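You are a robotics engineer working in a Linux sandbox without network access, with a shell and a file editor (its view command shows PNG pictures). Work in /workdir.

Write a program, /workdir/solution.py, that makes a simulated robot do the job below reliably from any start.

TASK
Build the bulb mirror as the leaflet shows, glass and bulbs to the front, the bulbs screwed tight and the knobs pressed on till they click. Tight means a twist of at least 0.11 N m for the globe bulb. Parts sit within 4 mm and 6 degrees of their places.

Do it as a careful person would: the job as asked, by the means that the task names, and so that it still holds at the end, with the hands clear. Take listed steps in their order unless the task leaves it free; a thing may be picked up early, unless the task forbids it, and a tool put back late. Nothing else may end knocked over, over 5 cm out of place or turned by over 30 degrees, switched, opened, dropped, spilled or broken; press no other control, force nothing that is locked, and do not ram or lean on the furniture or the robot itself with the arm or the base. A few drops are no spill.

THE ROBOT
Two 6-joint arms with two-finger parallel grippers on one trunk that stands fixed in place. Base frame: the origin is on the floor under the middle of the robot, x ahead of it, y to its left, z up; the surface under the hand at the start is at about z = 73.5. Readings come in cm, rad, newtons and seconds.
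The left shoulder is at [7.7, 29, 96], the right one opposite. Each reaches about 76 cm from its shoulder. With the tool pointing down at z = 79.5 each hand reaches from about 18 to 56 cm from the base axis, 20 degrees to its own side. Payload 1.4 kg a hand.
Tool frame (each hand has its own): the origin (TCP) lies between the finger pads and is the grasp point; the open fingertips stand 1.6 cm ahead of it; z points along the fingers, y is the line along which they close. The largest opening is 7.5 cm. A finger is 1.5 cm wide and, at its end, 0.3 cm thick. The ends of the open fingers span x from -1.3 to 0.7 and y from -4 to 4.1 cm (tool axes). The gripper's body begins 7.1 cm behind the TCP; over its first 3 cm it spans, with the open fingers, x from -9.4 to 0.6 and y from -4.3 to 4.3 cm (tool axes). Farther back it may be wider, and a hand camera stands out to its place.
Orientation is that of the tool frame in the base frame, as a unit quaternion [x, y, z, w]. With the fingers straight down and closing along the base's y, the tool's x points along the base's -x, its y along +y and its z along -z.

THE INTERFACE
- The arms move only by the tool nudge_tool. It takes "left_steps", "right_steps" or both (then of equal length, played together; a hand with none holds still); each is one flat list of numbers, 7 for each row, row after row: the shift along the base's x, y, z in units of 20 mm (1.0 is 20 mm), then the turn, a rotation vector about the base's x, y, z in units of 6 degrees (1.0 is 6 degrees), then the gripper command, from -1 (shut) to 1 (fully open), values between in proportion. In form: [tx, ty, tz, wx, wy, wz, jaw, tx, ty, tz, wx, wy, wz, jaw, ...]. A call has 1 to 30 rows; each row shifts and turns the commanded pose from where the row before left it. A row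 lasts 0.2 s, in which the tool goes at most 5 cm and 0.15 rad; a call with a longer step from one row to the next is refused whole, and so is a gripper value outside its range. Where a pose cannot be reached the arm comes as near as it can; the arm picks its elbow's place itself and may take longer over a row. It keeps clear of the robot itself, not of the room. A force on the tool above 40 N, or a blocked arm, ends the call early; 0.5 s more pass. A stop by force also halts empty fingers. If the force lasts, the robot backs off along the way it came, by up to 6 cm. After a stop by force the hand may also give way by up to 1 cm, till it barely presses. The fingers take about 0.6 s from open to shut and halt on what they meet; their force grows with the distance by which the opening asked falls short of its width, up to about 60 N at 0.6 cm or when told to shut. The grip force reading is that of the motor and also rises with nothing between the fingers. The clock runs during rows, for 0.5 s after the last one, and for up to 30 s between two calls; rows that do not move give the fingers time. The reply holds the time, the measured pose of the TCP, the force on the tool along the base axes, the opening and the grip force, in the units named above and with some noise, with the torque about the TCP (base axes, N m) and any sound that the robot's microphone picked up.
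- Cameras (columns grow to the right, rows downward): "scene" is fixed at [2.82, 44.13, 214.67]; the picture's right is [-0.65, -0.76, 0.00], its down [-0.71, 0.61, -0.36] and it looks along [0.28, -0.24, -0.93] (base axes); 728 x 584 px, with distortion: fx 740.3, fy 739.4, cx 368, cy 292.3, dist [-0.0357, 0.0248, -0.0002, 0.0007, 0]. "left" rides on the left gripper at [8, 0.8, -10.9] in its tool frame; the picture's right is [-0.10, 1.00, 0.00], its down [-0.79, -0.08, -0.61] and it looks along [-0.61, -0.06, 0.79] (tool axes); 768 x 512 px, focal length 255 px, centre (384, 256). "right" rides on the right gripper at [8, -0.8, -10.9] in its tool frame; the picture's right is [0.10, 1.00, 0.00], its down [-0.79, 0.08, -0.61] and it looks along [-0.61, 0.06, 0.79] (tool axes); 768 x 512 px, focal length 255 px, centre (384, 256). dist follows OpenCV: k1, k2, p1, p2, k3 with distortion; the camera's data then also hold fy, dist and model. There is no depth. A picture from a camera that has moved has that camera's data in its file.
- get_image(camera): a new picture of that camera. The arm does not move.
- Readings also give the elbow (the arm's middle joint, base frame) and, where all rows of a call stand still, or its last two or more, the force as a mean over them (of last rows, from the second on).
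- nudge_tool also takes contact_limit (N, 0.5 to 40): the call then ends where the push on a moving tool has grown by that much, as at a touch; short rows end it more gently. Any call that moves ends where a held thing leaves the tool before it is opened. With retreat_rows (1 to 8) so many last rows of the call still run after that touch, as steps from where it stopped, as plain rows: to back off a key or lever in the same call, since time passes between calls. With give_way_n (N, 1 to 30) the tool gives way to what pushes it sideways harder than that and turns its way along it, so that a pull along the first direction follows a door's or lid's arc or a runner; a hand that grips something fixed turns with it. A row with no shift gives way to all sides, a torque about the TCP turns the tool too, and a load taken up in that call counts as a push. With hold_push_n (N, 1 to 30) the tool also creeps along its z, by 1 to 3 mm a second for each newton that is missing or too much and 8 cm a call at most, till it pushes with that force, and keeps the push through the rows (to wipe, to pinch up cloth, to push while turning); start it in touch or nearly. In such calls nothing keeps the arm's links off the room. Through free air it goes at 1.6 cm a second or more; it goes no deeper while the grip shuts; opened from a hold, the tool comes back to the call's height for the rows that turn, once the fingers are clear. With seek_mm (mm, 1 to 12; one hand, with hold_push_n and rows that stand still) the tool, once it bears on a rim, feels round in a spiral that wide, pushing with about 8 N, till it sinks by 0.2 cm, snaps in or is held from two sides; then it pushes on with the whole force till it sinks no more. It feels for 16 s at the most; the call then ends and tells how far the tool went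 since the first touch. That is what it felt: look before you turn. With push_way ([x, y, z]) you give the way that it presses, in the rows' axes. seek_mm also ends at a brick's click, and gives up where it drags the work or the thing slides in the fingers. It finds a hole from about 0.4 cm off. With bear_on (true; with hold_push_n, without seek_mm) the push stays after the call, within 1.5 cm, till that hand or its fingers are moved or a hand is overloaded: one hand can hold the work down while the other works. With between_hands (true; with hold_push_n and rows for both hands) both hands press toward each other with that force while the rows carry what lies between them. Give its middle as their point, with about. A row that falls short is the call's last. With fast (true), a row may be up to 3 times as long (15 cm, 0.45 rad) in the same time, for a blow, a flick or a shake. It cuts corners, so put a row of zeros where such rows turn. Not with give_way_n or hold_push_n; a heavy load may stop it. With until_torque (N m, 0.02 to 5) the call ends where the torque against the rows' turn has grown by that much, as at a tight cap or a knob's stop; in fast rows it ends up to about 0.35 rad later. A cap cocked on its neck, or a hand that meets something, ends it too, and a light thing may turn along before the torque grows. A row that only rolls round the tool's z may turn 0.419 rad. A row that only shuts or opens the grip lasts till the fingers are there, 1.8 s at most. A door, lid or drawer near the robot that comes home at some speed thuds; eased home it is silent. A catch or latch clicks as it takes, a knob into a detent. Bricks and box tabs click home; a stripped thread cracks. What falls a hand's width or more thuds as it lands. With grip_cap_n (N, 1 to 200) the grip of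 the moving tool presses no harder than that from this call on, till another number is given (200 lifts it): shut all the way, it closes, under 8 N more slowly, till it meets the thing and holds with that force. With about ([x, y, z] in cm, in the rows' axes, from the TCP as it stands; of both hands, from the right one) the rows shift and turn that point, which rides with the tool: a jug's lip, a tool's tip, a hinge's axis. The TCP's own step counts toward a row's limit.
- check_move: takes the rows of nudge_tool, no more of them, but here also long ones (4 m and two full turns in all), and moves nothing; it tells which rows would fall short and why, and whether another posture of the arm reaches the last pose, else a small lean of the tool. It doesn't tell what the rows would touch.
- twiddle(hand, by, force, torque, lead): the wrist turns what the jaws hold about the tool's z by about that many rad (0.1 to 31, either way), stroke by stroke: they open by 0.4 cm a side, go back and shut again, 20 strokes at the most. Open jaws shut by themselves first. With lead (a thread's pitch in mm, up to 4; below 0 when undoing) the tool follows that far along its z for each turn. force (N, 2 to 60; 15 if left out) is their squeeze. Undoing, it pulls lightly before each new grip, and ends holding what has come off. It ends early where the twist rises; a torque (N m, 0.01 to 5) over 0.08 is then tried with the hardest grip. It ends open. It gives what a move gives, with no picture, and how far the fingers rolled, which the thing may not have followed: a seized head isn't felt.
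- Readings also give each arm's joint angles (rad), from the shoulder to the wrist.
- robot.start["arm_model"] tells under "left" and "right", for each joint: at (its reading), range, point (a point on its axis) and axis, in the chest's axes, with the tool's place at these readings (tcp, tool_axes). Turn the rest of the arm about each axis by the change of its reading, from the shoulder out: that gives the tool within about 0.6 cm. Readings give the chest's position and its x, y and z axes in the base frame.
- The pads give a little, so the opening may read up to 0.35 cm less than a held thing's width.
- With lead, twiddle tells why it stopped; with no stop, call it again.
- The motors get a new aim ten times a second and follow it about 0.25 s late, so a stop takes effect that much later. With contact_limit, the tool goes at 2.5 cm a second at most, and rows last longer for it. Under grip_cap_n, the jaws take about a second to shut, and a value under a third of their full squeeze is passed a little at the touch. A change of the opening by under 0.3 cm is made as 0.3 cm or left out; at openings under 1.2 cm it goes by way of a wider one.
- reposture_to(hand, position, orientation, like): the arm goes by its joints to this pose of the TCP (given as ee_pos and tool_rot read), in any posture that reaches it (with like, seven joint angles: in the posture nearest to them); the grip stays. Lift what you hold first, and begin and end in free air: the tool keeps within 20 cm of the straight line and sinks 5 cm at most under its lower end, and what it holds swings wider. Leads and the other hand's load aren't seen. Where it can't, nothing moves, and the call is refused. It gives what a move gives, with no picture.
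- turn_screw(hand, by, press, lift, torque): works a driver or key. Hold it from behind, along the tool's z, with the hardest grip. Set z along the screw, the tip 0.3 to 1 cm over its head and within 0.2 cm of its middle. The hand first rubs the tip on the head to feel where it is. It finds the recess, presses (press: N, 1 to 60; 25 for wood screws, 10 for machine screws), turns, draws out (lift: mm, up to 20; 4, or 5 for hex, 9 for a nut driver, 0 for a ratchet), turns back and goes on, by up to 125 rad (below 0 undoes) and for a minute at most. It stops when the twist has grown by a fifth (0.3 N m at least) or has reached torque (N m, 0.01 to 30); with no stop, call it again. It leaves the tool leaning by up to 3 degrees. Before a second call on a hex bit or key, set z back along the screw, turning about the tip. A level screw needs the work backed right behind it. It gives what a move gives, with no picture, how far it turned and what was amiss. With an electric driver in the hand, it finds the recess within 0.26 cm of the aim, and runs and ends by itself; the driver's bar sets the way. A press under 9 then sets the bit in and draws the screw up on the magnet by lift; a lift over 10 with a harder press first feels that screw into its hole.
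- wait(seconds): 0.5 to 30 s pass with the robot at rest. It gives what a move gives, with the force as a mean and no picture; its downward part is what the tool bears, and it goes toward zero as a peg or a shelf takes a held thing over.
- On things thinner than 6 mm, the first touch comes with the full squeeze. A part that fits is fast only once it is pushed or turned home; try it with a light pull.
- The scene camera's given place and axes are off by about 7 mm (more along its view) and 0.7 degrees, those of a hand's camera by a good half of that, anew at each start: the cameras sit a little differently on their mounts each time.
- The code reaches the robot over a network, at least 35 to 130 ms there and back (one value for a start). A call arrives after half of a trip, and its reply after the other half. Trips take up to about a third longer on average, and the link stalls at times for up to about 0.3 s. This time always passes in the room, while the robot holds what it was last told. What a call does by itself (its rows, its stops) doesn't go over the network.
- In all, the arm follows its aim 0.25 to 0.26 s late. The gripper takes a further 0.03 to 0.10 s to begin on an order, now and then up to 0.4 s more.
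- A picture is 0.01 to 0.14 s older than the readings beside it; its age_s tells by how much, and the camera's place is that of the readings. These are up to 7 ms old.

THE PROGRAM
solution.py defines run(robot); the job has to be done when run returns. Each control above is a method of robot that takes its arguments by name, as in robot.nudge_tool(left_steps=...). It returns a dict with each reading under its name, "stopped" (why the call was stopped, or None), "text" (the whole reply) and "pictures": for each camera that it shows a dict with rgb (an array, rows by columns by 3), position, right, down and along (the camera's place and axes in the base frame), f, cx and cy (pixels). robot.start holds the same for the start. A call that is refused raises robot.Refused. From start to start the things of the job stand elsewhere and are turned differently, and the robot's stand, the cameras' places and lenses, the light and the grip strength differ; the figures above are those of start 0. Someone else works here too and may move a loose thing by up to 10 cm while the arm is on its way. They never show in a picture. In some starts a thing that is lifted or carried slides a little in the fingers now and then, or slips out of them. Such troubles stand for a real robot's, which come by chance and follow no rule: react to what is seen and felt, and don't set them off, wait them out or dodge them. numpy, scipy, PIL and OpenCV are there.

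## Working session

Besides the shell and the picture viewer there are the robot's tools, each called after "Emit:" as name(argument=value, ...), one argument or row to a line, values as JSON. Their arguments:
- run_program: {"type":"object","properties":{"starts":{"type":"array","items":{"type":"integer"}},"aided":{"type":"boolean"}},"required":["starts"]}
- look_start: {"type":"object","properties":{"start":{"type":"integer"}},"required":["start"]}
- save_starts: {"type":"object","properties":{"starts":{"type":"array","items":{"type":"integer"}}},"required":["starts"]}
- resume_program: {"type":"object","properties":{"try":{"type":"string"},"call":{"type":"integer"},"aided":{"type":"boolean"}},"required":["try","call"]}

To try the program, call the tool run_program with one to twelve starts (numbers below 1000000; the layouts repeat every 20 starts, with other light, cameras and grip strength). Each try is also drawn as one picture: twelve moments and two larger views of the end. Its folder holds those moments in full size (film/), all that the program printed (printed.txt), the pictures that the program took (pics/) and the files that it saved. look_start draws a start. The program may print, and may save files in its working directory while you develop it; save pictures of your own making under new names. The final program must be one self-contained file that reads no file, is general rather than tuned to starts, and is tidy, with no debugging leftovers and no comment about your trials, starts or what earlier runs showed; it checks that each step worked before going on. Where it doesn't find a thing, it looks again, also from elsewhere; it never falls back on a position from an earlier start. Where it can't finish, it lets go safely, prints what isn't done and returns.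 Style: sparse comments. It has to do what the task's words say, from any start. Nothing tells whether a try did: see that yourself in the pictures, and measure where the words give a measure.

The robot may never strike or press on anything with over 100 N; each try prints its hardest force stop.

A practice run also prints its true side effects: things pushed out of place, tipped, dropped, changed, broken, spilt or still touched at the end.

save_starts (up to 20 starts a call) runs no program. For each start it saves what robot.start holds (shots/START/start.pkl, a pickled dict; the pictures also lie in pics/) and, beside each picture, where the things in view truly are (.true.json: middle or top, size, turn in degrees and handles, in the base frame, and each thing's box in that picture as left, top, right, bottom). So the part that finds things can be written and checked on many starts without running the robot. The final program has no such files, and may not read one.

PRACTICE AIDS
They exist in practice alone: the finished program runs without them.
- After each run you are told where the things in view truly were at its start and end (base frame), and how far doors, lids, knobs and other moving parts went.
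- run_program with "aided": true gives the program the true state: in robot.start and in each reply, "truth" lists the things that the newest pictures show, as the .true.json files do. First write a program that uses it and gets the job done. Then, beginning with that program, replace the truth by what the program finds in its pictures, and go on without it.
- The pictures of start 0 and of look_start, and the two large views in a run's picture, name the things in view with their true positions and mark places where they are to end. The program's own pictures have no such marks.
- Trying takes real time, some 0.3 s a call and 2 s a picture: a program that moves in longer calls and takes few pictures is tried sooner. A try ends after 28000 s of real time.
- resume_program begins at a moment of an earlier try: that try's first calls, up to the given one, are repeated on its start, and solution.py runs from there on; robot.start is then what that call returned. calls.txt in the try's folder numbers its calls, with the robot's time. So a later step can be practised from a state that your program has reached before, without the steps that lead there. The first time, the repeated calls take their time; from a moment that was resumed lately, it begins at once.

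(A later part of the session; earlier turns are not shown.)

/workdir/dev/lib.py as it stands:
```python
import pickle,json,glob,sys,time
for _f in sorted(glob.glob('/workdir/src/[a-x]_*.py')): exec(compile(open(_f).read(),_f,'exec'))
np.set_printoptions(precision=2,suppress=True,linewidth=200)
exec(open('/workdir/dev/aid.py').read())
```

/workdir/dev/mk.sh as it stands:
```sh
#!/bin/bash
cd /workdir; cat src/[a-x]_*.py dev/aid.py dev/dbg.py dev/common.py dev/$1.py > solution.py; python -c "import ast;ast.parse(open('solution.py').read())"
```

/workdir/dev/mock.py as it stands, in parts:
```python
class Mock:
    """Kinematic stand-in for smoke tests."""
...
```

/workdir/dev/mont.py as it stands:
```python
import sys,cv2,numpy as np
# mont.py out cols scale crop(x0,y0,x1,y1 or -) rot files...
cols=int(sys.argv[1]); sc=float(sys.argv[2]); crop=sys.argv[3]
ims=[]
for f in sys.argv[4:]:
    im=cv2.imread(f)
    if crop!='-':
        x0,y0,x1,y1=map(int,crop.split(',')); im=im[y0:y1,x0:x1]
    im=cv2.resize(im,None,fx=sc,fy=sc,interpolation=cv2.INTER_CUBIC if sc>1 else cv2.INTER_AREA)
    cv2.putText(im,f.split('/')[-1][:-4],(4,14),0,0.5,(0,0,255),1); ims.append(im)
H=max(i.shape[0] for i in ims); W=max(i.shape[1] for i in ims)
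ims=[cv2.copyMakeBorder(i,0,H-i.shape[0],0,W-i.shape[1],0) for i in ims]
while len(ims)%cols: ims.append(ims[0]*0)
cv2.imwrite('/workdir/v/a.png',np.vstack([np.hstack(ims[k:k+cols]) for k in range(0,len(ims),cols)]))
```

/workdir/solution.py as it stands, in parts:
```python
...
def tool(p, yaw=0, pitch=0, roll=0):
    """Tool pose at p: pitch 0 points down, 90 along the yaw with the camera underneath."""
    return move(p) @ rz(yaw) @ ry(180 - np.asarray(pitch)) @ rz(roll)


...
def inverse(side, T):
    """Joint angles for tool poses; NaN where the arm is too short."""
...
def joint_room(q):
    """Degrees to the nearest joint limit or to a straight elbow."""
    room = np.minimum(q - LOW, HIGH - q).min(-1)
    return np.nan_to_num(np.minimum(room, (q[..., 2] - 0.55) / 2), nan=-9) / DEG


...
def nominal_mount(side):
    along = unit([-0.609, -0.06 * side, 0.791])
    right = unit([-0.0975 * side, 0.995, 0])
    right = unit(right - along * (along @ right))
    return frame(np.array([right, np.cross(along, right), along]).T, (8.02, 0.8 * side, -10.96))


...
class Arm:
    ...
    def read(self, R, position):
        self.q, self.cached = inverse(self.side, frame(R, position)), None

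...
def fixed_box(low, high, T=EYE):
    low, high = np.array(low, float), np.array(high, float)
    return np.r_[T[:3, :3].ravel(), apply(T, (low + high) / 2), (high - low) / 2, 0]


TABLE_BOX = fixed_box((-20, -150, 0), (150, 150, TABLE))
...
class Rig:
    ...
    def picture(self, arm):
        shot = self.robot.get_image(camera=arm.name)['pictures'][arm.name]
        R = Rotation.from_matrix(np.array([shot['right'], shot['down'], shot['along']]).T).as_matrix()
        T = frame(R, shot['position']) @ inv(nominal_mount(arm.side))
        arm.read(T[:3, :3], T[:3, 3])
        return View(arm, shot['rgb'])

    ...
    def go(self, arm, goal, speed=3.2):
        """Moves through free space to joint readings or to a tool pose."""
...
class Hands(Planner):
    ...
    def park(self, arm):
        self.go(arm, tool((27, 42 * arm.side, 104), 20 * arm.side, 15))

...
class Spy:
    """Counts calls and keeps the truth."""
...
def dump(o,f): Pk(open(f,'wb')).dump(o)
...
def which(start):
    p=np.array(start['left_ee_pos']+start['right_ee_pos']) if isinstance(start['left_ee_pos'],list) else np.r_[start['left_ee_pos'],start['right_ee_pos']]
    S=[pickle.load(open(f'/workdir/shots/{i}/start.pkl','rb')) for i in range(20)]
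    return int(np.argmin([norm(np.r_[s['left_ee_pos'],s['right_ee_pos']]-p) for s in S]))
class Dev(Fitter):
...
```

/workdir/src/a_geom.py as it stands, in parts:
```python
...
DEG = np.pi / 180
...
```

View /workdir/v/a.png

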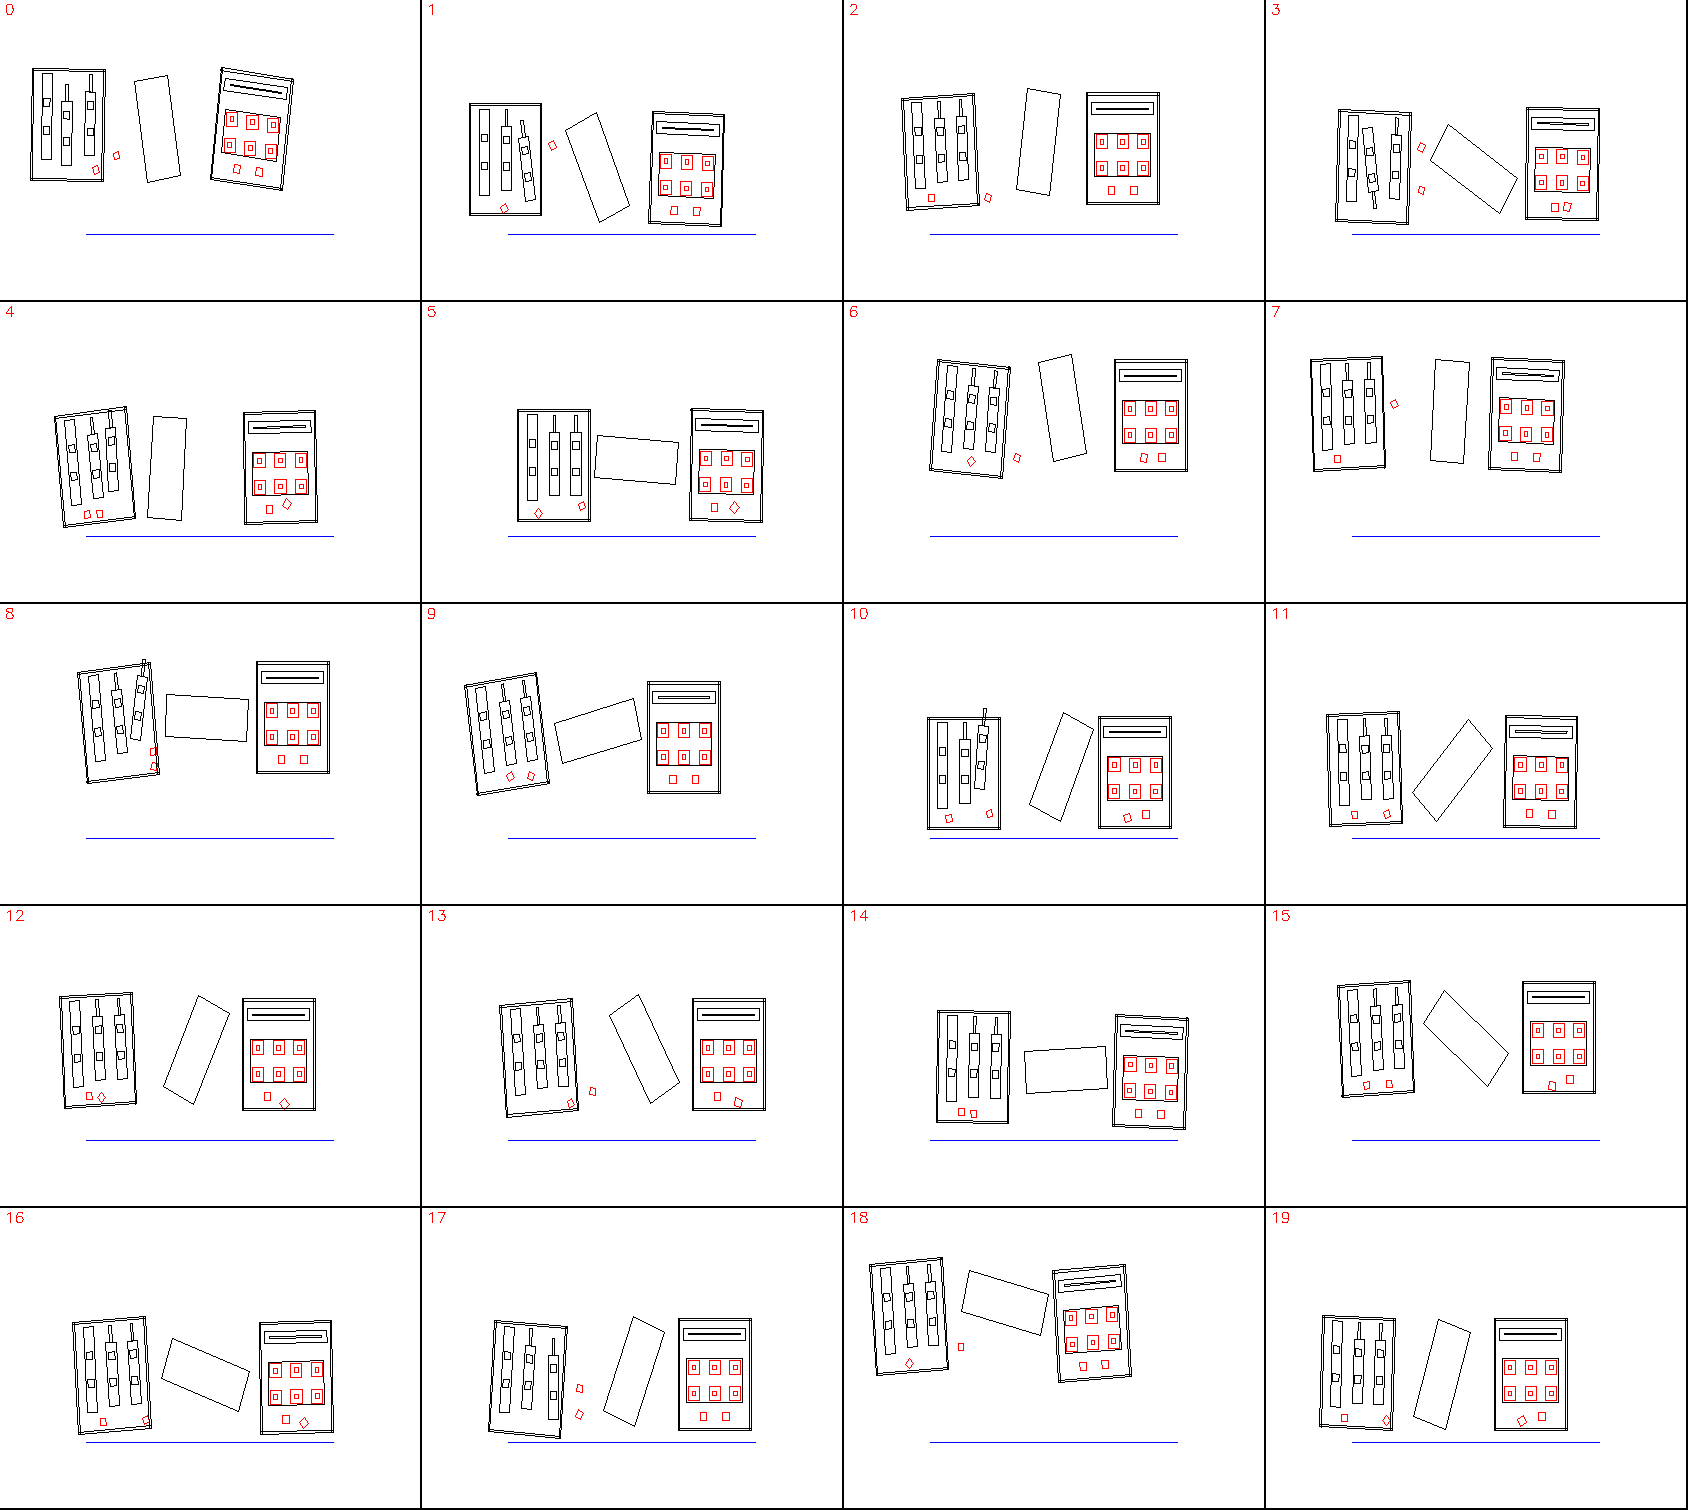

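```bash
cd /workdir; cat > dev/x8.py <<'E'
LIMIT=600
@guarded
def run(robot):
    s=Dev(Spy(robot)); b=s.belief; rec=[]
    s.room=np.array([TABLE_BOX,fixed_box((17,-100,0),(150,100,91)),fixed_box((55,-100,0),(150,100,140))])
    for a in b.arms:
        im=s.robot.start['pictures'][a.name]['rgb']; cv2.imwrite(f's_{a.name}.jpg',im[:,:,::-1],[1,97]); rec.append((a.name,a.q,a.way,a.gap,f's_{a.name}.jpg'))
    for a in b.arms: s.park(a)
    for a in b.arms:
        k=a.side
        for x,y,z,yaw,pitch,roll in [(28,36,103,5,5,0),(30,10,103,-20,5,0),(38,14,98,-20,-5,-40),(40,32,98,0,0,50),(33,46,98,20,-10,-30)]:
            s.go(a,tool((x,y*k+4,z),yaw*k,pitch,roll*k)); v=s.picture(a); f=f's_{len(rec)}.jpg'; cv2.imwrite(f,v.rgb[:,:,::-1],[1,97]); rec.append((a.name,a.q,a.way,a.gap,f))
        s.park(a)
    pickle.dump((which(robot.start),rec),open('rec.pkl','wb'))
E
dev/mk.sh x8; cat > /tmp/t.py <<'E'
exec(open('/workdir/dev/lib.py').read())
for k in(1,-1):
  for x,y,z,yaw,pitch,roll in [(28,36,103,5,5,0),(30,10,103,-20,5,0),(38,14,98,-20,-5,-40),(40,32,98,0,0,50),(33,46,98,20,-10,-30)]:
    T=tool((x,y*k+4,z),yaw*k,pitch,roll*k); print(joint_room(inverse(k,T)).round(),(T@nominal_mount(k))[:3,3])
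E
python /tmp/t.py; mkdir -p /tmp/m0; cd /tmp/m0; timeout 200 python -c "
exec(open('/workdir/solution.py').read()); exec(open('/workdir/dev/mock.py').read()); m=Mock(3); t=time.time(); run(m); print('sim',m.t,'real',time.time()-t)"
```

```text
5.0 [ 19.02  40.02 113.22]
5.0 [ 21.87  17.81 113.22]
1.0 [ 31.11  15.67 109.5 ]
8.0 [ 35.46  42.66 108.96]
-5.0 [ 29.13  45.06 110.07]
5.0 [ 19.02 -32.02 113.22]
1.0 [ 21.87  -9.81 113.22]
-4.0 [ 31.11  -7.67 109.5 ]
8.0 [ 35.46 -34.66 108.96]
0.0 [ 29.13 -37.06 110.07]
Traceback (most recent call last):
  File "<string>", line 2050, in run
  File "<string>", line 2065, in run
  File "<string>", line 1038, in go
Blocked: the left arm found no way

sim 10.799999999999995 real 0.44083118438720703
```

```bash
cd /workdir; cat > /tmp/t.py <<'E'
exec(open('/workdir/dev/lib.py').read())
for k in(1,-1):
  for x,y,z,yaw,pitch,roll in [(29,36,103,5,12,0),(30,10,102,-25,12,0),(38,14,98,-25,6,-45),(40,32,98,0,5,50),(33,46,98,20,5,-30)]:
    T=tool((x,y*k+4,z),yaw*k,pitch,roll*k); print(joint_room(inverse(k,T)).round(),(T@nominal_mount(k))[:3,3],(inverse(k,T)/DEG).round())
E
python /tmp/t.py
```

```text
11.0 [ 18.85  39.91 112.05] [-23.  -5.  97.  77.  86. -18.]
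14.0 [ 21.16  19.   111.05] [33.  3. 92. 74. 92.  8.]
15.0 [ 29.18  16.48 108.25] [16. 17. 84. 73. 89. 36.]
15.0 [ 34.52  42.66 108.52] [ -4.  17.  85.  73.  90. -54.]
13.0 [ 26.36  44.05 108.28] [-39.  19.  81.  75.  88.  11.]
11.0 [ 18.85 -31.91 112.05] [ -5.  -9. 101.  77.  90.   0.]
12.0 [ 21.16 -11.   111.05] [45. 14. 78. 76. 94. 19.]
13.0 [ 29.18  -8.48 108.25] [27. 24. 74. 75. 90. 47.]
14.0 [ 34.52 -34.66 108.52] [  9.  17.  84.  74.  91. -41.]
16.0 [ 26.36 -36.05 108.28] [-28.   9.  94.  72.  89.  22.]
```

```bash
cd /workdir; sed -i 's/\[(28,36,103,5,5,0).*\]:/[(29,36,103,5,12,0),(30,10,102,-25,12,0),(38,14,98,-25,6,-45),(40,32,98,0,5,50),(33,46,98,20,5,-30)]:/' dev/x8.py; dev/mk.sh x8; cd /tmp/m0; for i in 3 0 17; do timeout 200 python -c "
exec(open('/workdir/solution.py').read()); exec(open('/workdir/dev/mock.py').read()); m=Mock($i); t=time.time(); run(m); print('sim',m.t,'real',time.time()-t)"; done
```

```text
sim 40.60000000000004 real 0.6057765483856201
sim 39.40000000000002 real 0.5784564018249512
sim 40.60000000000004 real 0.5801763534545898
```

Emit:
run_program(
  starts=[20,21,22,23,24,25,26,27,28,29],
)

```text
start 20: the program ran to its end; ended at 43 s after 24 calls; force stops 0; side effects: none; picture: runs/020_start20/film.png
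truly, at the start (base frame, cm): mirror base middle [46.1, 18.8, 75.5], turned -171.0 degrees; mirror post middle [47.1, 51.2, 76.0], turned -91.0 degrees; mirror post middle [49.9, 42.7, 76.0], turned -91.0 degrees; mirror top rail middle [49.5, 58.3, 76.0], turned -1.0 degrees; gold finial middle [38.4, 33.4, 75.1], turned 14.0 degrees; gold finial middle [34.2, 40.7, 75.5], turned 17.0 degrees; mirror pane middle [57.4, -16.3, 82.1], turned -97.0 degrees; globe bulb middle [41.4, -7.0, 77.3], turned -97.0 degrees; globe bulb middle [40.5, -14.4, 77.3], turned -97.0 degrees; globe bulb middle [39.7, -21.7, 77.3], turned -97.0 degrees; globe bulb middle [48.8, -7.9, 77.3], turned -97.0 degrees; globe bulb middle [48.0, -15.2, 77.3], turned -97.0 degrees; globe bulb middle [47.1, -22.6, 77.3], turned -97.0 degrees; control knob middle [34.5, -9.6, 74.8], turned -97.0 degrees; control knob middle [33.6, -17.6, 74.8], turned -97.0 degrees; bulb tray middle [46.0, -15.0, 74.8], turned -97.0 degrees
truly, at the end (base frame, cm): mirror base middle [46.1, 18.8, 75.5], turned -171.0 degrees; mirror post middle [47.1, 51.2, 76.0], turned -91.0 degrees; mirror post middle [49.9, 42.7, 76.0], turned -91.0 degrees; mirror top rail middle [49.5, 58.3, 76.0], turned -1.0 degrees; gold finial middle [38.4, 33.4, 75.1], turned 14.0 degrees; gold finial middle [34.2, 40.7, 75.5], turned 17.0 degrees; mirror pane middle [57.4, -16.3, 82.1], turned -97.0 degrees; globe bulb middle [41.4, -7.0, 77.3], turned -97.0 degrees; globe bulb middle [40.5, -14.4, 77.3], turned -97.0 degrees; globe bulb middle [39.7, -21.7, 77.3], turned -97.0 degrees; globe bulb middle [48.8, -7.9, 77.3], turned -97.0 degrees; globe bulb middle [48.0, -15.2, 77.3], turned -97.0 degrees; globe bulb middle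 [47.1, -22.6, 77.3], turned -97.0 degrees; control knob middle [34.5, -9.6, 74.8], turned -97.0 degrees; control knob middle [33.6, -17.6, 74.8], turned -97.0 degrees; frame parts tray middle [47.1, 50.7, 74.3], turned -91.0 degrees

start 21: the program ran to its end; ended at 45 s after 24 calls; force stops 0; side effects: none; picture: runs/020_start21/film.png
truly, at the start (base frame, cm): mirror base middle [34.9, 12.2, 75.5], turned 24.0 degrees; mirror post middle [40.0, 44.9, 76.0], turned -90.0 degrees; mirror post middle [37.0, 37.7, 76.0], turned -82.0 degrees; mirror top rail middle [39.4, 52.8, 76.0], turned 0.0 degrees; gold finial middle [23.2, 45.6, 75.5], turned 33.0 degrees; gold finial middle [41.3, 28.4, 75.1], turned 26.0 degrees; mirror pane middle [46.0, -20.0, 82.1], turned -92.0 degrees; globe bulb middle [29.3, -12.0, 77.3], turned -92.0 degrees; globe bulb middle [29.0, -19.4, 77.3], turned -92.0 degrees; globe bulb middle [28.7, -26.8, 77.3], turned -92.0 degrees; globe bulb middle [36.8, -12.2, 77.3], turned -92.0 degrees; globe bulb middle [36.5, -19.6, 77.3], turned -92.0 degrees; globe bulb middle [36.2, -27.0, 77.3], turned -92.0 degrees; control knob middle [22.7, -15.1, 74.8], turned -92.0 degrees; control knob middle [22.4, -23.1, 74.8], turned -92.0 degrees; bulb tray middle [34.5, -19.6, 74.8], turned -92.0 degrees
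truly, at the end (base frame, cm): mirror base middle [34.9, 12.2, 75.5], turned 24.0 degrees; mirror post middle [40.0, 44.9, 76.0], turned -90.0 degrees; mirror post middle [37.0, 37.7, 76.0], turned -82.0 degrees; mirror top rail middle [39.4, 52.8, 76.0], turned 0.0 degrees; gold finial middle [23.2, 45.6, 75.5], turned 33.0 degrees; gold finial middle [41.3, 28.4, 75.1], turned 26.0 degrees; mirror pane middle [46.0, -20.0, 82.1], turned -92.0 degrees; globe bulb middle [29.3, -12.0, 77.3], turned -92.0 degrees; globe bulb middle [29.0, -19.4, 77.3], turned -92.0 degrees; globe bulb middle [28.7, -26.8, 77.3], turned -92.0 degrees; globe bulb middle [36.8, -12.2, 77.3], turned -92.0 degrees; globe bulb middle [36.5, -19.6, 77.3], turned -92.0 degrees; globe bulb middle [36.2, -27.0, 77.3], turned -92.0 degrees; control knob middle [22.7, -15.1, 74.8], turned -92.0 degrees; control knob middle [22.4, -23.1, 74.8], turned -92.0 degrees; frame parts tray middle [37.2, 45.2, 74.3], turned -90.0 degrees

start 22: the program ran to its end; ended at 40 s after 24 calls; force stops 0; side effects: none; picture: runs/020_start22/film.png
truly, at the start (base frame, cm): mirror base middle [42.3, 5.6, 75.5], turned -8.0 degrees; mirror post middle [42.4, 40.5, 76.0], turned -87.0 degrees; mirror post middle [42.9, 32.8, 76.0], turned -87.0 degrees; mirror top rail middle [41.3, 48.3, 76.0], turned 3.0 degrees; gold finial middle [26.3, 43.8, 75.5], turned -87.0 degrees; gold finial middle [26.4, 23.6, 75.1], turned -113.0 degrees; mirror pane middle [51.8, -24.5, 82.1], turned -90.0 degrees; globe bulb middle [34.8, -17.1, 77.3], turned -90.0 degrees; globe bulb middle [34.8, -24.5, 77.3], turned -90.0 degrees; globe bulb middle [34.8, -31.9, 77.3], turned -90.0 degrees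; globe bulb middle [42.3, -17.1, 77.3], turned -90.0 degrees; globe bulb middle [42.3, -24.5, 77.3], turned -90.0 degrees; globe bulb middle [42.3, -31.9, 77.3], turned -90.0 degrees; control knob middle [28.3, -20.5, 74.8], turned -90.0 degrees; control knob middle [28.3, -28.5, 74.8], turned -90.0 degrees; frame parts tray middle [39.5, 40.6, 74.3], turned -87.0 degrees
truly, at the end (base frame, cm): mirror base middle [42.3, 5.6, 75.5], turned -8.0 degrees; mirror post middle [42.4, 40.5, 76.0], turned -87.0 degrees; mirror post middle [42.9, 32.8, 76.0], turned -87.0 degrees; mirror top rail middle [41.3, 48.3, 76.0], turned 3.0 degrees; gold finial middle [26.3, 43.8, 75.5], turned -87.0 degrees; gold finial middle [26.4, 23.6, 75.1], turned -113.0 degrees; mirror pane middle [51.8, -24.5, 82.1], turned -90.0 degrees; globe bulb middle [34.8, -17.1, 77.3], turned -90.0 degrees; globe bulb middle [34.8, -24.5, 77.3], turned -90.0 degrees; globe bulb middle [34.8, -31.9, 77.3], turned -90.0 degrees; globe bulb middle [42.3, -17.1, 77.3], turned -90.0 degrees; globe bulb middle [42.3, -24.5, 77.3], turned -90.0 degrees; globe bulb middle [42.3, -31.9, 77.3], turned -90.0 degrees; control knob middle [28.3, -20.5, 74.8], turned -90.0 degrees; control knob middle [28.3, -28.5, 74.8], turned -90.0 degrees; frame parts tray middle [39.5, 40.6, 74.3], turned -87.0 degrees

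start 23: the program ran to its end; ended at 43 s after 24 calls; force stops 0; side effects: none; picture: runs/020_start23/film.png
truly, at the start (base frame, cm): mirror base middle [34.5, 0.7, 75.5], turned -122.0 degrees; mirror post middle [34.8, 37.4, 76.0], turned 97.0 degrees; mirror post middle [37.6, 28.6, 76.0], turned -92.0 degrees; mirror top rail middle [37.5, 44.2, 76.0], turned -2.0 degrees; gold finial middle [28.5, 19.5, 75.1], turned 168.0 degrees; gold finial middle [40.7, 19.4, 75.1], turned 154.0 degrees; mirror pane middle [47.5, -31.1, 82.1], turned -91.0 degrees; globe bulb middle [30.7, -23.3, 77.3], turned -91.0 degrees; globe bulb middle [30.6, -30.7, 77.3], turned -91.0 degrees; globe bulb middle [30.4, -38.1, 77.3], turned -91.0 degrees; globe bulb middle [38.2, -23.4, 77.3], turned -91.0 degrees; globe bulb middle [38.1, -30.8, 77.3], turned -91.0 degrees; globe bulb middle [37.9, -38.2, 77.3], turned -91.0 degrees; control knob middle [23.5, -28.2, 74.8], turned 92.0 degrees; control knob middle [23.7, -32.6, 74.8], turned 80.0 degrees; bulb tray middle [36.1, -30.8, 74.8], turned -91.0 degrees
truly, at the end (base frame, cm): mirror base middle [34.5, 0.7, 75.5], turned -122.0 degrees; mirror post middle [34.8, 37.4, 76.0], turned 97.0 degrees; mirror post middle [37.6, 28.6, 76.0], turned -92.0 degrees; mirror top rail middle [37.5, 44.2, 76.0], turned -2.0 degrees; mirror pane middle [47.5, -31.1, 82.1], turned -91.0 degrees; globe bulb middle [30.7, -23.3, 77.3], turned -91.0 degrees; globe bulb middle [30.6, -30.7, 77.3], turned -91.0 degrees; globe bulb middle [30.4, -38.1, 77.3], turned -91.0 degrees; globe bulb middle [38.2, -23.4, 77.3], turned -91.0 degrees; globe bulb middle [38.1, -30.8, 77.3], turned -91.0 degrees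; globe bulb middle [37.9, -38.2, 77.3], turned -91.0 degrees; control knob middle [23.5, -28.2, 74.8], turned 92.0 degrees; control knob middle [23.7, -32.6, 74.8], turned 80.0 degrees; frame parts tray middle [35.1, 36.7, 74.3], turned -92.0 degrees; bulb tray middle [36.1, -30.8, 74.8], turned -91.0 degrees

start 24: the program ran to its end; ended at 43 s after 24 calls; force stops 0; side effects: none; picture: runs/020_start24/film.png
truly, at the start (base frame, cm): mirror base middle [35.4, 15.3, 75.5], turned 176.0 degrees; mirror post middle [38.5, 41.1, 76.0], turned -84.0 degrees; mirror post middle [40.3, 35.1, 76.0], turned -87.0 degrees; mirror top rail middle [37.0, 48.9, 76.0], turned 6.0 degrees; gold finial middle [22.2, 43.7, 75.5], turned -84.0 degrees; gold finial middle [22.3, 39.4, 75.5], turned 95.0 degrees; mirror pane middle [47.1, -24.9, 82.1], turned -89.0 degrees; globe bulb middle [29.9, -17.8, 77.3], turned -89.0 degrees; globe bulb middle [30.1, -25.2, 77.3], turned -89.0 degrees; globe bulb middle [30.2, -32.6, 77.3], turned -89.0 degrees; globe bulb middle [37.4, -17.7, 77.3], turned -89.0 degrees; globe bulb middle [37.6, -25.1, 77.3], turned -89.0 degrees; globe bulb middle [37.7, -32.5, 77.3], turned -89.0 degrees; control knob middle [23.5, -21.3, 74.8], turned -89.0 degrees; control knob middle [25.1, -27.4, 74.8], turned -36.0 degrees; bulb tray middle [35.6, -25.1, 74.8], turned -89.0 degrees
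truly, at the end (base frame, cm): mirror base middle [35.4, 15.3, 75.5], turned 176.0 degrees; mirror post middle [38.5, 41.1, 76.0], turned -84.0 degrees; mirror post middle [40.3, 35.1, 76.0], turned -87.0 degrees; mirror top rail middle [37.0, 48.9, 76.0], turned 6.0 degrees; gold finial middle [22.2, 43.7, 75.5], turned -84.0 degrees; gold finial middle [22.3, 39.4, 75.5], turned 95.0 degrees; mirror pane middle [47.1, -24.9, 82.1], turned -89.0 degrees; globe bulb middle [29.9, -17.8, 77.3], turned -89.0 degrees; globe bulb middle [30.1, -25.2, 77.3], turned -89.0 degrees; globe bulb middle [30.2, -32.6, 77.3], turned -89.0 degrees; globe bulb middle [37.4, -17.7, 77.3], turned -89.0 degrees; globe bulb middle [37.6, -25.1, 77.3], turned -89.0 degrees; globe bulb middle [37.7, -32.5, 77.3], turned -89.0 degrees; control knob middle [23.5, -21.3, 74.8], turned -89.0 degrees; control knob middle [25.1, -27.4, 74.8], turned -36.0 degrees; frame parts tray middle [35.6, 41.1, 74.3], turned -84.0 degrees

start 25: the program ran to its end; ended at 41 s after 24 calls; force stops 0; side effects: none; picture: runs/020_start25/film.png
truly, at the start (base frame, cm): mirror base middle [37.8, -1.6, 75.5], turned -94.0 degrees; mirror post middle [39.0, 27.7, 76.0], turned -90.0 degrees; mirror post middle [39.0, 20.0, 76.0], turned -90.0 degrees; mirror top rail middle [38.4, 35.6, 76.0], turned 0.0 degrees; gold finial middle [22.4, 33.5, 75.5], turned -46.0 degrees; gold finial middle [24.6, 17.8, 75.5], turned 25.0 degrees; mirror pane middle [47.6, -34.0, 82.1], turned -91.0 degrees; globe bulb middle [30.7, -26.2, 77.3], turned -91.0 degrees; globe bulb middle [30.6, -33.6, 77.3], turned -91.0 degrees; globe bulb middle [30.4, -41.0, 77.3], turned -91.0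 degrees; globe bulb middle [38.2, -26.4, 77.3], turned -91.0 degrees; globe bulb middle [38.1, -33.8, 77.3], turned -91.0 degrees; globe bulb middle [37.9, -41.2, 77.3], turned -91.0 degrees; control knob middle [24.1, -29.5, 74.8], turned -91.0 degrees; control knob middle [24.1, -36.6, 74.8], turned -131.0 degrees; frame parts tray middle [36.2, 28.0, 74.3], turned -90.0 degrees
truly, at the end (base frame, cm): mirror base middle [37.8, -1.6, 75.5], turned -94.0 degrees; mirror post middle [39.0, 27.7, 76.0], turned -90.0 degrees; mirror post middle [39.0, 20.0, 76.0], turned -90.0 degrees; mirror top rail middle [38.4, 35.6, 76.0], turned 0.0 degrees; gold finial middle [22.4, 33.5, 75.5], turned -46.0 degrees; gold finial middle [24.6, 17.8, 75.5], turned 25.0 degrees; mirror pane middle [47.6, -34.0, 82.1], turned -91.0 degrees; globe bulb middle [30.7, -26.2, 77.3], turned -91.0 degrees; globe bulb middle [30.6, -33.6, 77.3], turned -91.0 degrees; globe bulb middle [30.4, -41.0, 77.3], turned -91.0 degrees; globe bulb middle [38.2, -26.4, 77.3], turned -91.0 degrees; globe bulb middle [38.1, -33.8, 77.3], turned -91.0 degrees; globe bulb middle [37.9, -41.2, 77.3], turned -91.0 degrees; control knob middle [24.1, -29.5, 74.8], turned -91.0 degrees; control knob middle [24.1, -36.6, 74.8], turned -131.0 degrees; bulb tray middle [36.1, -33.7, 74.8], turned -91.0 degrees

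start 26: the program ran to its end; ended at 42 s after 24 calls; force stops 0; side effects: none; picture: runs/020_start26/film.png
truly, at the start (base frame, cm): mirror base middle [52.6, -3.0, 75.5], turned -169.0 degrees; mirror post middle [52.3, 29.5, 76.0], turned -95.0 degrees; mirror post middle [51.6, 21.8, 76.0], turned -95.0 degrees; mirror top rail middle [52.3, 37.4, 76.0], turned -5.0 degrees; gold finial middle [37.3, 29.6, 75.5], turned 129.0 degrees; gold finial middle [38.4, 13.1, 75.1], turned 157.0 degrees; mirror pane middle [61.8, -34.5, 82.1], turned -90.0 degrees; globe bulb middle [44.8, -27.1, 77.3], turned -90.0 degrees; globe bulb middle [44.8, -34.5, 77.3], turned -90.0 degrees; globe bulb middle [44.8, -41.9, 77.3], turned -90.0 degrees; globe bulb middle [52.3, -27.1, 77.3], turned -90.0 degrees; globe bulb middle [52.3, -34.5, 77.3], turned -90.0 degrees; control knob middle [38.4, -32.2, 74.8], turned 82.0 degrees; control knob middle [38.3, -38.5, 74.8], turned -90.0 degrees; bulb tray middle [50.3, -34.5, 74.8], turned -90.0 degrees; frame parts tray middle [49.5, 30.0, 74.3], turned -95.0 degrees
truly, at the end (base frame, cm): mirror base middle [52.6, -3.0, 75.5], turned -169.0 degrees; mirror post middle [52.3, 29.5, 76.0], turned -95.0 degrees; mirror post middle [51.6, 21.8, 76.0], turned -95.0 degrees; mirror top rail middle [52.3, 37.4, 76.0], turned -5.0 degrees; gold finial middle [37.3, 29.6, 75.5], turned 129.0 degrees; gold finial middle [38.4, 13.1, 75.1], turned 157.0 degrees; mirror pane middle [61.8, -34.5, 82.1], turned -90.0 degrees; globe bulb middle [44.8, -27.1, 77.3], turned -90.0 degrees; globe bulb middle [44.8, -34.5, 77.3], turned -90.0 degrees; globe bulb middle [44.8, -41.9, 77.3], turned -90.0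 degrees; globe bulb middle [52.3, -27.1, 77.3], turned -90.0 degrees; globe bulb middle [52.3, -34.5, 77.3], turned -90.0 degrees; globe bulb middle [52.3, -41.9, 77.3], turned -90.0 degrees; control knob middle [38.4, -32.2, 74.8], turned 82.0 degrees; control knob middle [38.3, -38.5, 74.8], turned -90.0 degrees; frame parts tray middle [49.5, 30.0, 74.3], turned -95.0 degrees

start 27: the program ran to its end; ended at 41 s after 24 calls; force stops 0; side effects: none; picture: runs/020_start27/film.png
truly, at the start (base frame, cm): mirror base middle [51.6, 9.4, 75.5], turned 176.0 degrees; mirror post middle [53.8, 45.6, 76.0], turned -88.0 degrees; mirror post middle [54.1, 37.9, 76.0], turned -88.0 degrees; mirror top rail middle [52.9, 53.4, 76.0], turned 2.0 degrees; gold finial middle [37.9, 49.4, 75.5], turned -88.0 degrees; gold finial middle [53.7, 29.1, 75.1], turned -156.0 degrees; mirror pane middle [62.1, -18.5, 82.1], turned -92.0 degrees; globe bulb middle [45.4, -10.5, 77.3], turned -92.0 degrees; globe bulb middle [45.1, -17.9, 77.3], turned -92.0 degrees; globe bulb middle [44.9, -25.3, 77.3], turned -92.0 degrees; globe bulb middle [52.9, -10.8, 77.3], turned -92.0 degrees; globe bulb middle [52.6, -18.2, 77.3], turned -92.0 degrees; globe bulb middle [52.4, -25.5, 77.3], turned -92.0 degrees; control knob middle [38.8, -13.7, 74.8], turned -92.0 degrees; control knob middle [38.5, -21.7, 74.8], turned -92.0 degrees; frame parts tray middle [51.0, 45.8, 74.3], turned -88.0 degrees
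truly, at the end (base frame, cm): mirror base middle [51.6, 9.4, 75.5], turned 176.0 degrees; mirror post middle [53.8, 45.6, 76.0], turned -88.0 degrees; mirror post middle [54.1, 37.9, 76.0], turned -88.0 degrees; mirror top rail middle [52.9, 53.4, 76.0], turned 2.0 degrees; gold finial middle [37.9, 49.4, 75.5], turned -88.0 degrees; gold finial middle [53.7, 29.1, 75.1], turned -156.0 degrees; mirror pane middle [62.1, -18.5, 82.1], turned -92.0 degrees; globe bulb middle [45.4, -10.5, 77.3], turned -92.0 degrees; globe bulb middle [45.1, -17.9, 77.3], turned -92.0 degrees; globe bulb middle [44.9, -25.3, 77.3], turned -92.0 degrees; globe bulb middle [52.9, -10.8, 77.3], turned -92.0 degrees; globe bulb middle [52.6, -18.2, 77.3], turned -92.0 degrees; globe bulb middle [52.4, -25.5, 77.3], turned -92.0 degrees; control knob middle [38.8, -13.7, 74.8], turned -92.0 degrees; control knob middle [38.5, -21.7, 74.8], turned -92.0 degrees; frame parts tray middle [51.0, 45.8, 74.3], turned -88.0 degrees

start 28: the program ran to its end; ended at 42 s after 24 calls; force stops 0; side effects: none; picture: runs/020_start28/film.png
truly, at the start (base frame, cm): mirror base middle [50.3, 1.2, 75.5], turned -93.0 degrees; mirror post middle [51.7, 32.6, 76.0], turned -84.0 degrees; mirror post middle [55.6, 25.1, 76.2], turned -98.0 degrees; mirror top rail middle [50.2, 40.4, 76.0], turned 6.0 degrees; gold finial middle [36.4, 19.9, 75.5], turned 169.0 degrees; gold finial middle [40.7, 20.2, 75.5], turned -179.0 degrees; mirror pane middle [61.8, -29.5, 82.1], turned -90.0 degrees; globe bulb middle [44.8, -22.1, 77.3], turned -90.0 degrees; globe bulb middle [44.8, -29.5, 77.3], turned -90.0 degrees; globe bulb middle [44.8, -36.9, 77.3], turned -90.0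 degrees; globe bulb middle [52.3, -22.1, 77.3], turned -90.0 degrees; globe bulb middle [52.3, -29.5, 77.3], turned -90.0 degrees; globe bulb middle [52.3, -36.9, 77.3], turned -90.0 degrees; control knob middle [38.3, -25.5, 74.8], turned -90.0 degrees; control knob middle [38.3, -33.5, 74.8], turned -90.0 degrees; frame parts tray middle [48.8, 32.6, 74.3], turned -84.0 degrees
truly, at the end (base frame, cm): mirror base middle [50.3, 1.2, 75.5], turned -93.0 degrees; mirror post middle [51.7, 32.6, 76.0], turned -84.0 degrees; mirror post middle [55.6, 25.1, 76.2], turned -98.0 degrees; mirror top rail middle [50.2, 40.4, 76.0], turned 6.0 degrees; gold finial middle [36.4, 19.9, 75.5], turned 169.0 degrees; gold finial middle [40.7, 20.2, 75.5], turned -179.0 degrees; mirror pane middle [61.8, -29.5, 82.1], turned -90.0 degrees; globe bulb middle [44.8, -22.1, 77.3], turned -90.0 degrees; globe bulb middle [44.8, -29.5, 77.3], turned -90.0 degrees; globe bulb middle [44.8, -36.9, 77.3], turned -90.0 degrees; globe bulb middle [52.3, -22.1, 77.3], turned -90.0 degrees; globe bulb middle [52.3, -29.5, 77.3], turned -90.0 degrees; globe bulb middle [52.3, -36.9, 77.3], turned -90.0 degrees; control knob middle [38.3, -25.5, 74.8], turned -90.0 degrees; control knob middle [38.3, -33.5, 74.8], turned -90.0 degrees; frame parts tray middle [48.8, 32.6, 74.3], turned -84.0 degrees

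start 29: the program ran to its end; ended at 42 s after 24 calls; force stops 0; side effects: none; picture: runs/020_start29/film.png
truly, at the start (base frame, cm): mirror base middle [46.5, 12.1, 75.5], turned -76.0 degrees; mirror post middle [48.5, 44.8, 76.0], turned -82.0 degrees; mirror post middle [49.5, 37.1, 76.0], turned -82.0 degrees; mirror top rail middle [46.8, 52.5, 76.0], turned 8.0 degrees; gold finial middle [33.6, 43.5, 75.5], turned 29.0 degrees; gold finial middle [33.6, 36.1, 75.5], turned -21.0 degrees; mirror pane middle [56.1, -18.5, 82.1], turned -90.0 degrees; globe bulb middle [39.1, -11.2, 77.3], turned -90.0 degrees; globe bulb middle [39.1, -18.6, 77.3], turned -90.0 degrees; globe bulb middle [39.2, -26.0, 77.3], turned -90.0 degrees; globe bulb middle [46.6, -11.2, 77.3], turned -90.0 degrees; globe bulb middle [46.6, -18.6, 77.3], turned -90.0 degrees; globe bulb middle [46.7, -26.0, 77.3], turned -90.0 degrees; control knob middle [32.6, -14.7, 74.8], turned -90.0 degrees; control knob middle [32.6, -22.7, 74.8], turned -90.0 degrees; frame parts tray middle [45.6, 44.7, 74.3], turned -82.0 degrees
truly, at the end (base frame, cm): mirror base middle [46.5, 12.1, 75.5], turned -76.0 degrees; mirror post middle [48.5, 44.8, 76.0], turned -82.0 degrees; mirror post middle [49.5, 37.1, 76.0], turned -82.0 degrees; mirror top rail middle [46.8, 52.5, 76.0], turned 8.0 degrees; gold finial middle [33.6, 43.5, 75.5], turned 29.0 degrees; gold finial middle [33.6, 36.1, 75.5], turned -21.0 degrees; mirror pane middle [56.1, -18.5, 82.1], turned -90.0 degrees; globe bulb middle [39.1, -11.2, 77.3], turned -90.0 degrees; globe bulb middle [39.1, -18.6, 77.3], turned -90.0 degrees; globe bulb middle [39.2, -26.0, 77.3], turned -90.0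 degrees; globe bulb middle [46.6, -11.2, 77.3], turned -90.0 degrees; globe bulb middle [46.6, -18.6, 77.3], turned -90.0 degrees; globe bulb middle [46.7, -26.0, 77.3], turned -90.0 degrees; control knob middle [32.6, -14.7, 74.8], turned -90.0 degrees; control knob middle [32.6, -22.7, 74.8], turned -90.0 degrees; frame parts tray middle [45.6, 44.7, 74.3], turned -82.0 degrees
```

```bash
cd /workdir; python dev/mont.py 4 0.55 - runs/020_start23/s_{2,3,4,5,6,7,8,9,10,11}.jpg runs/020_start23/s_left.jpg runs/020_start23/s_right.jpg; cp v/a.png v/b.png;  python dev/mont.py 4 0.55 - runs/020_start2{0,1,2,4,5,6}/s_{2,7}.jpg
```

```text
(no output)
```

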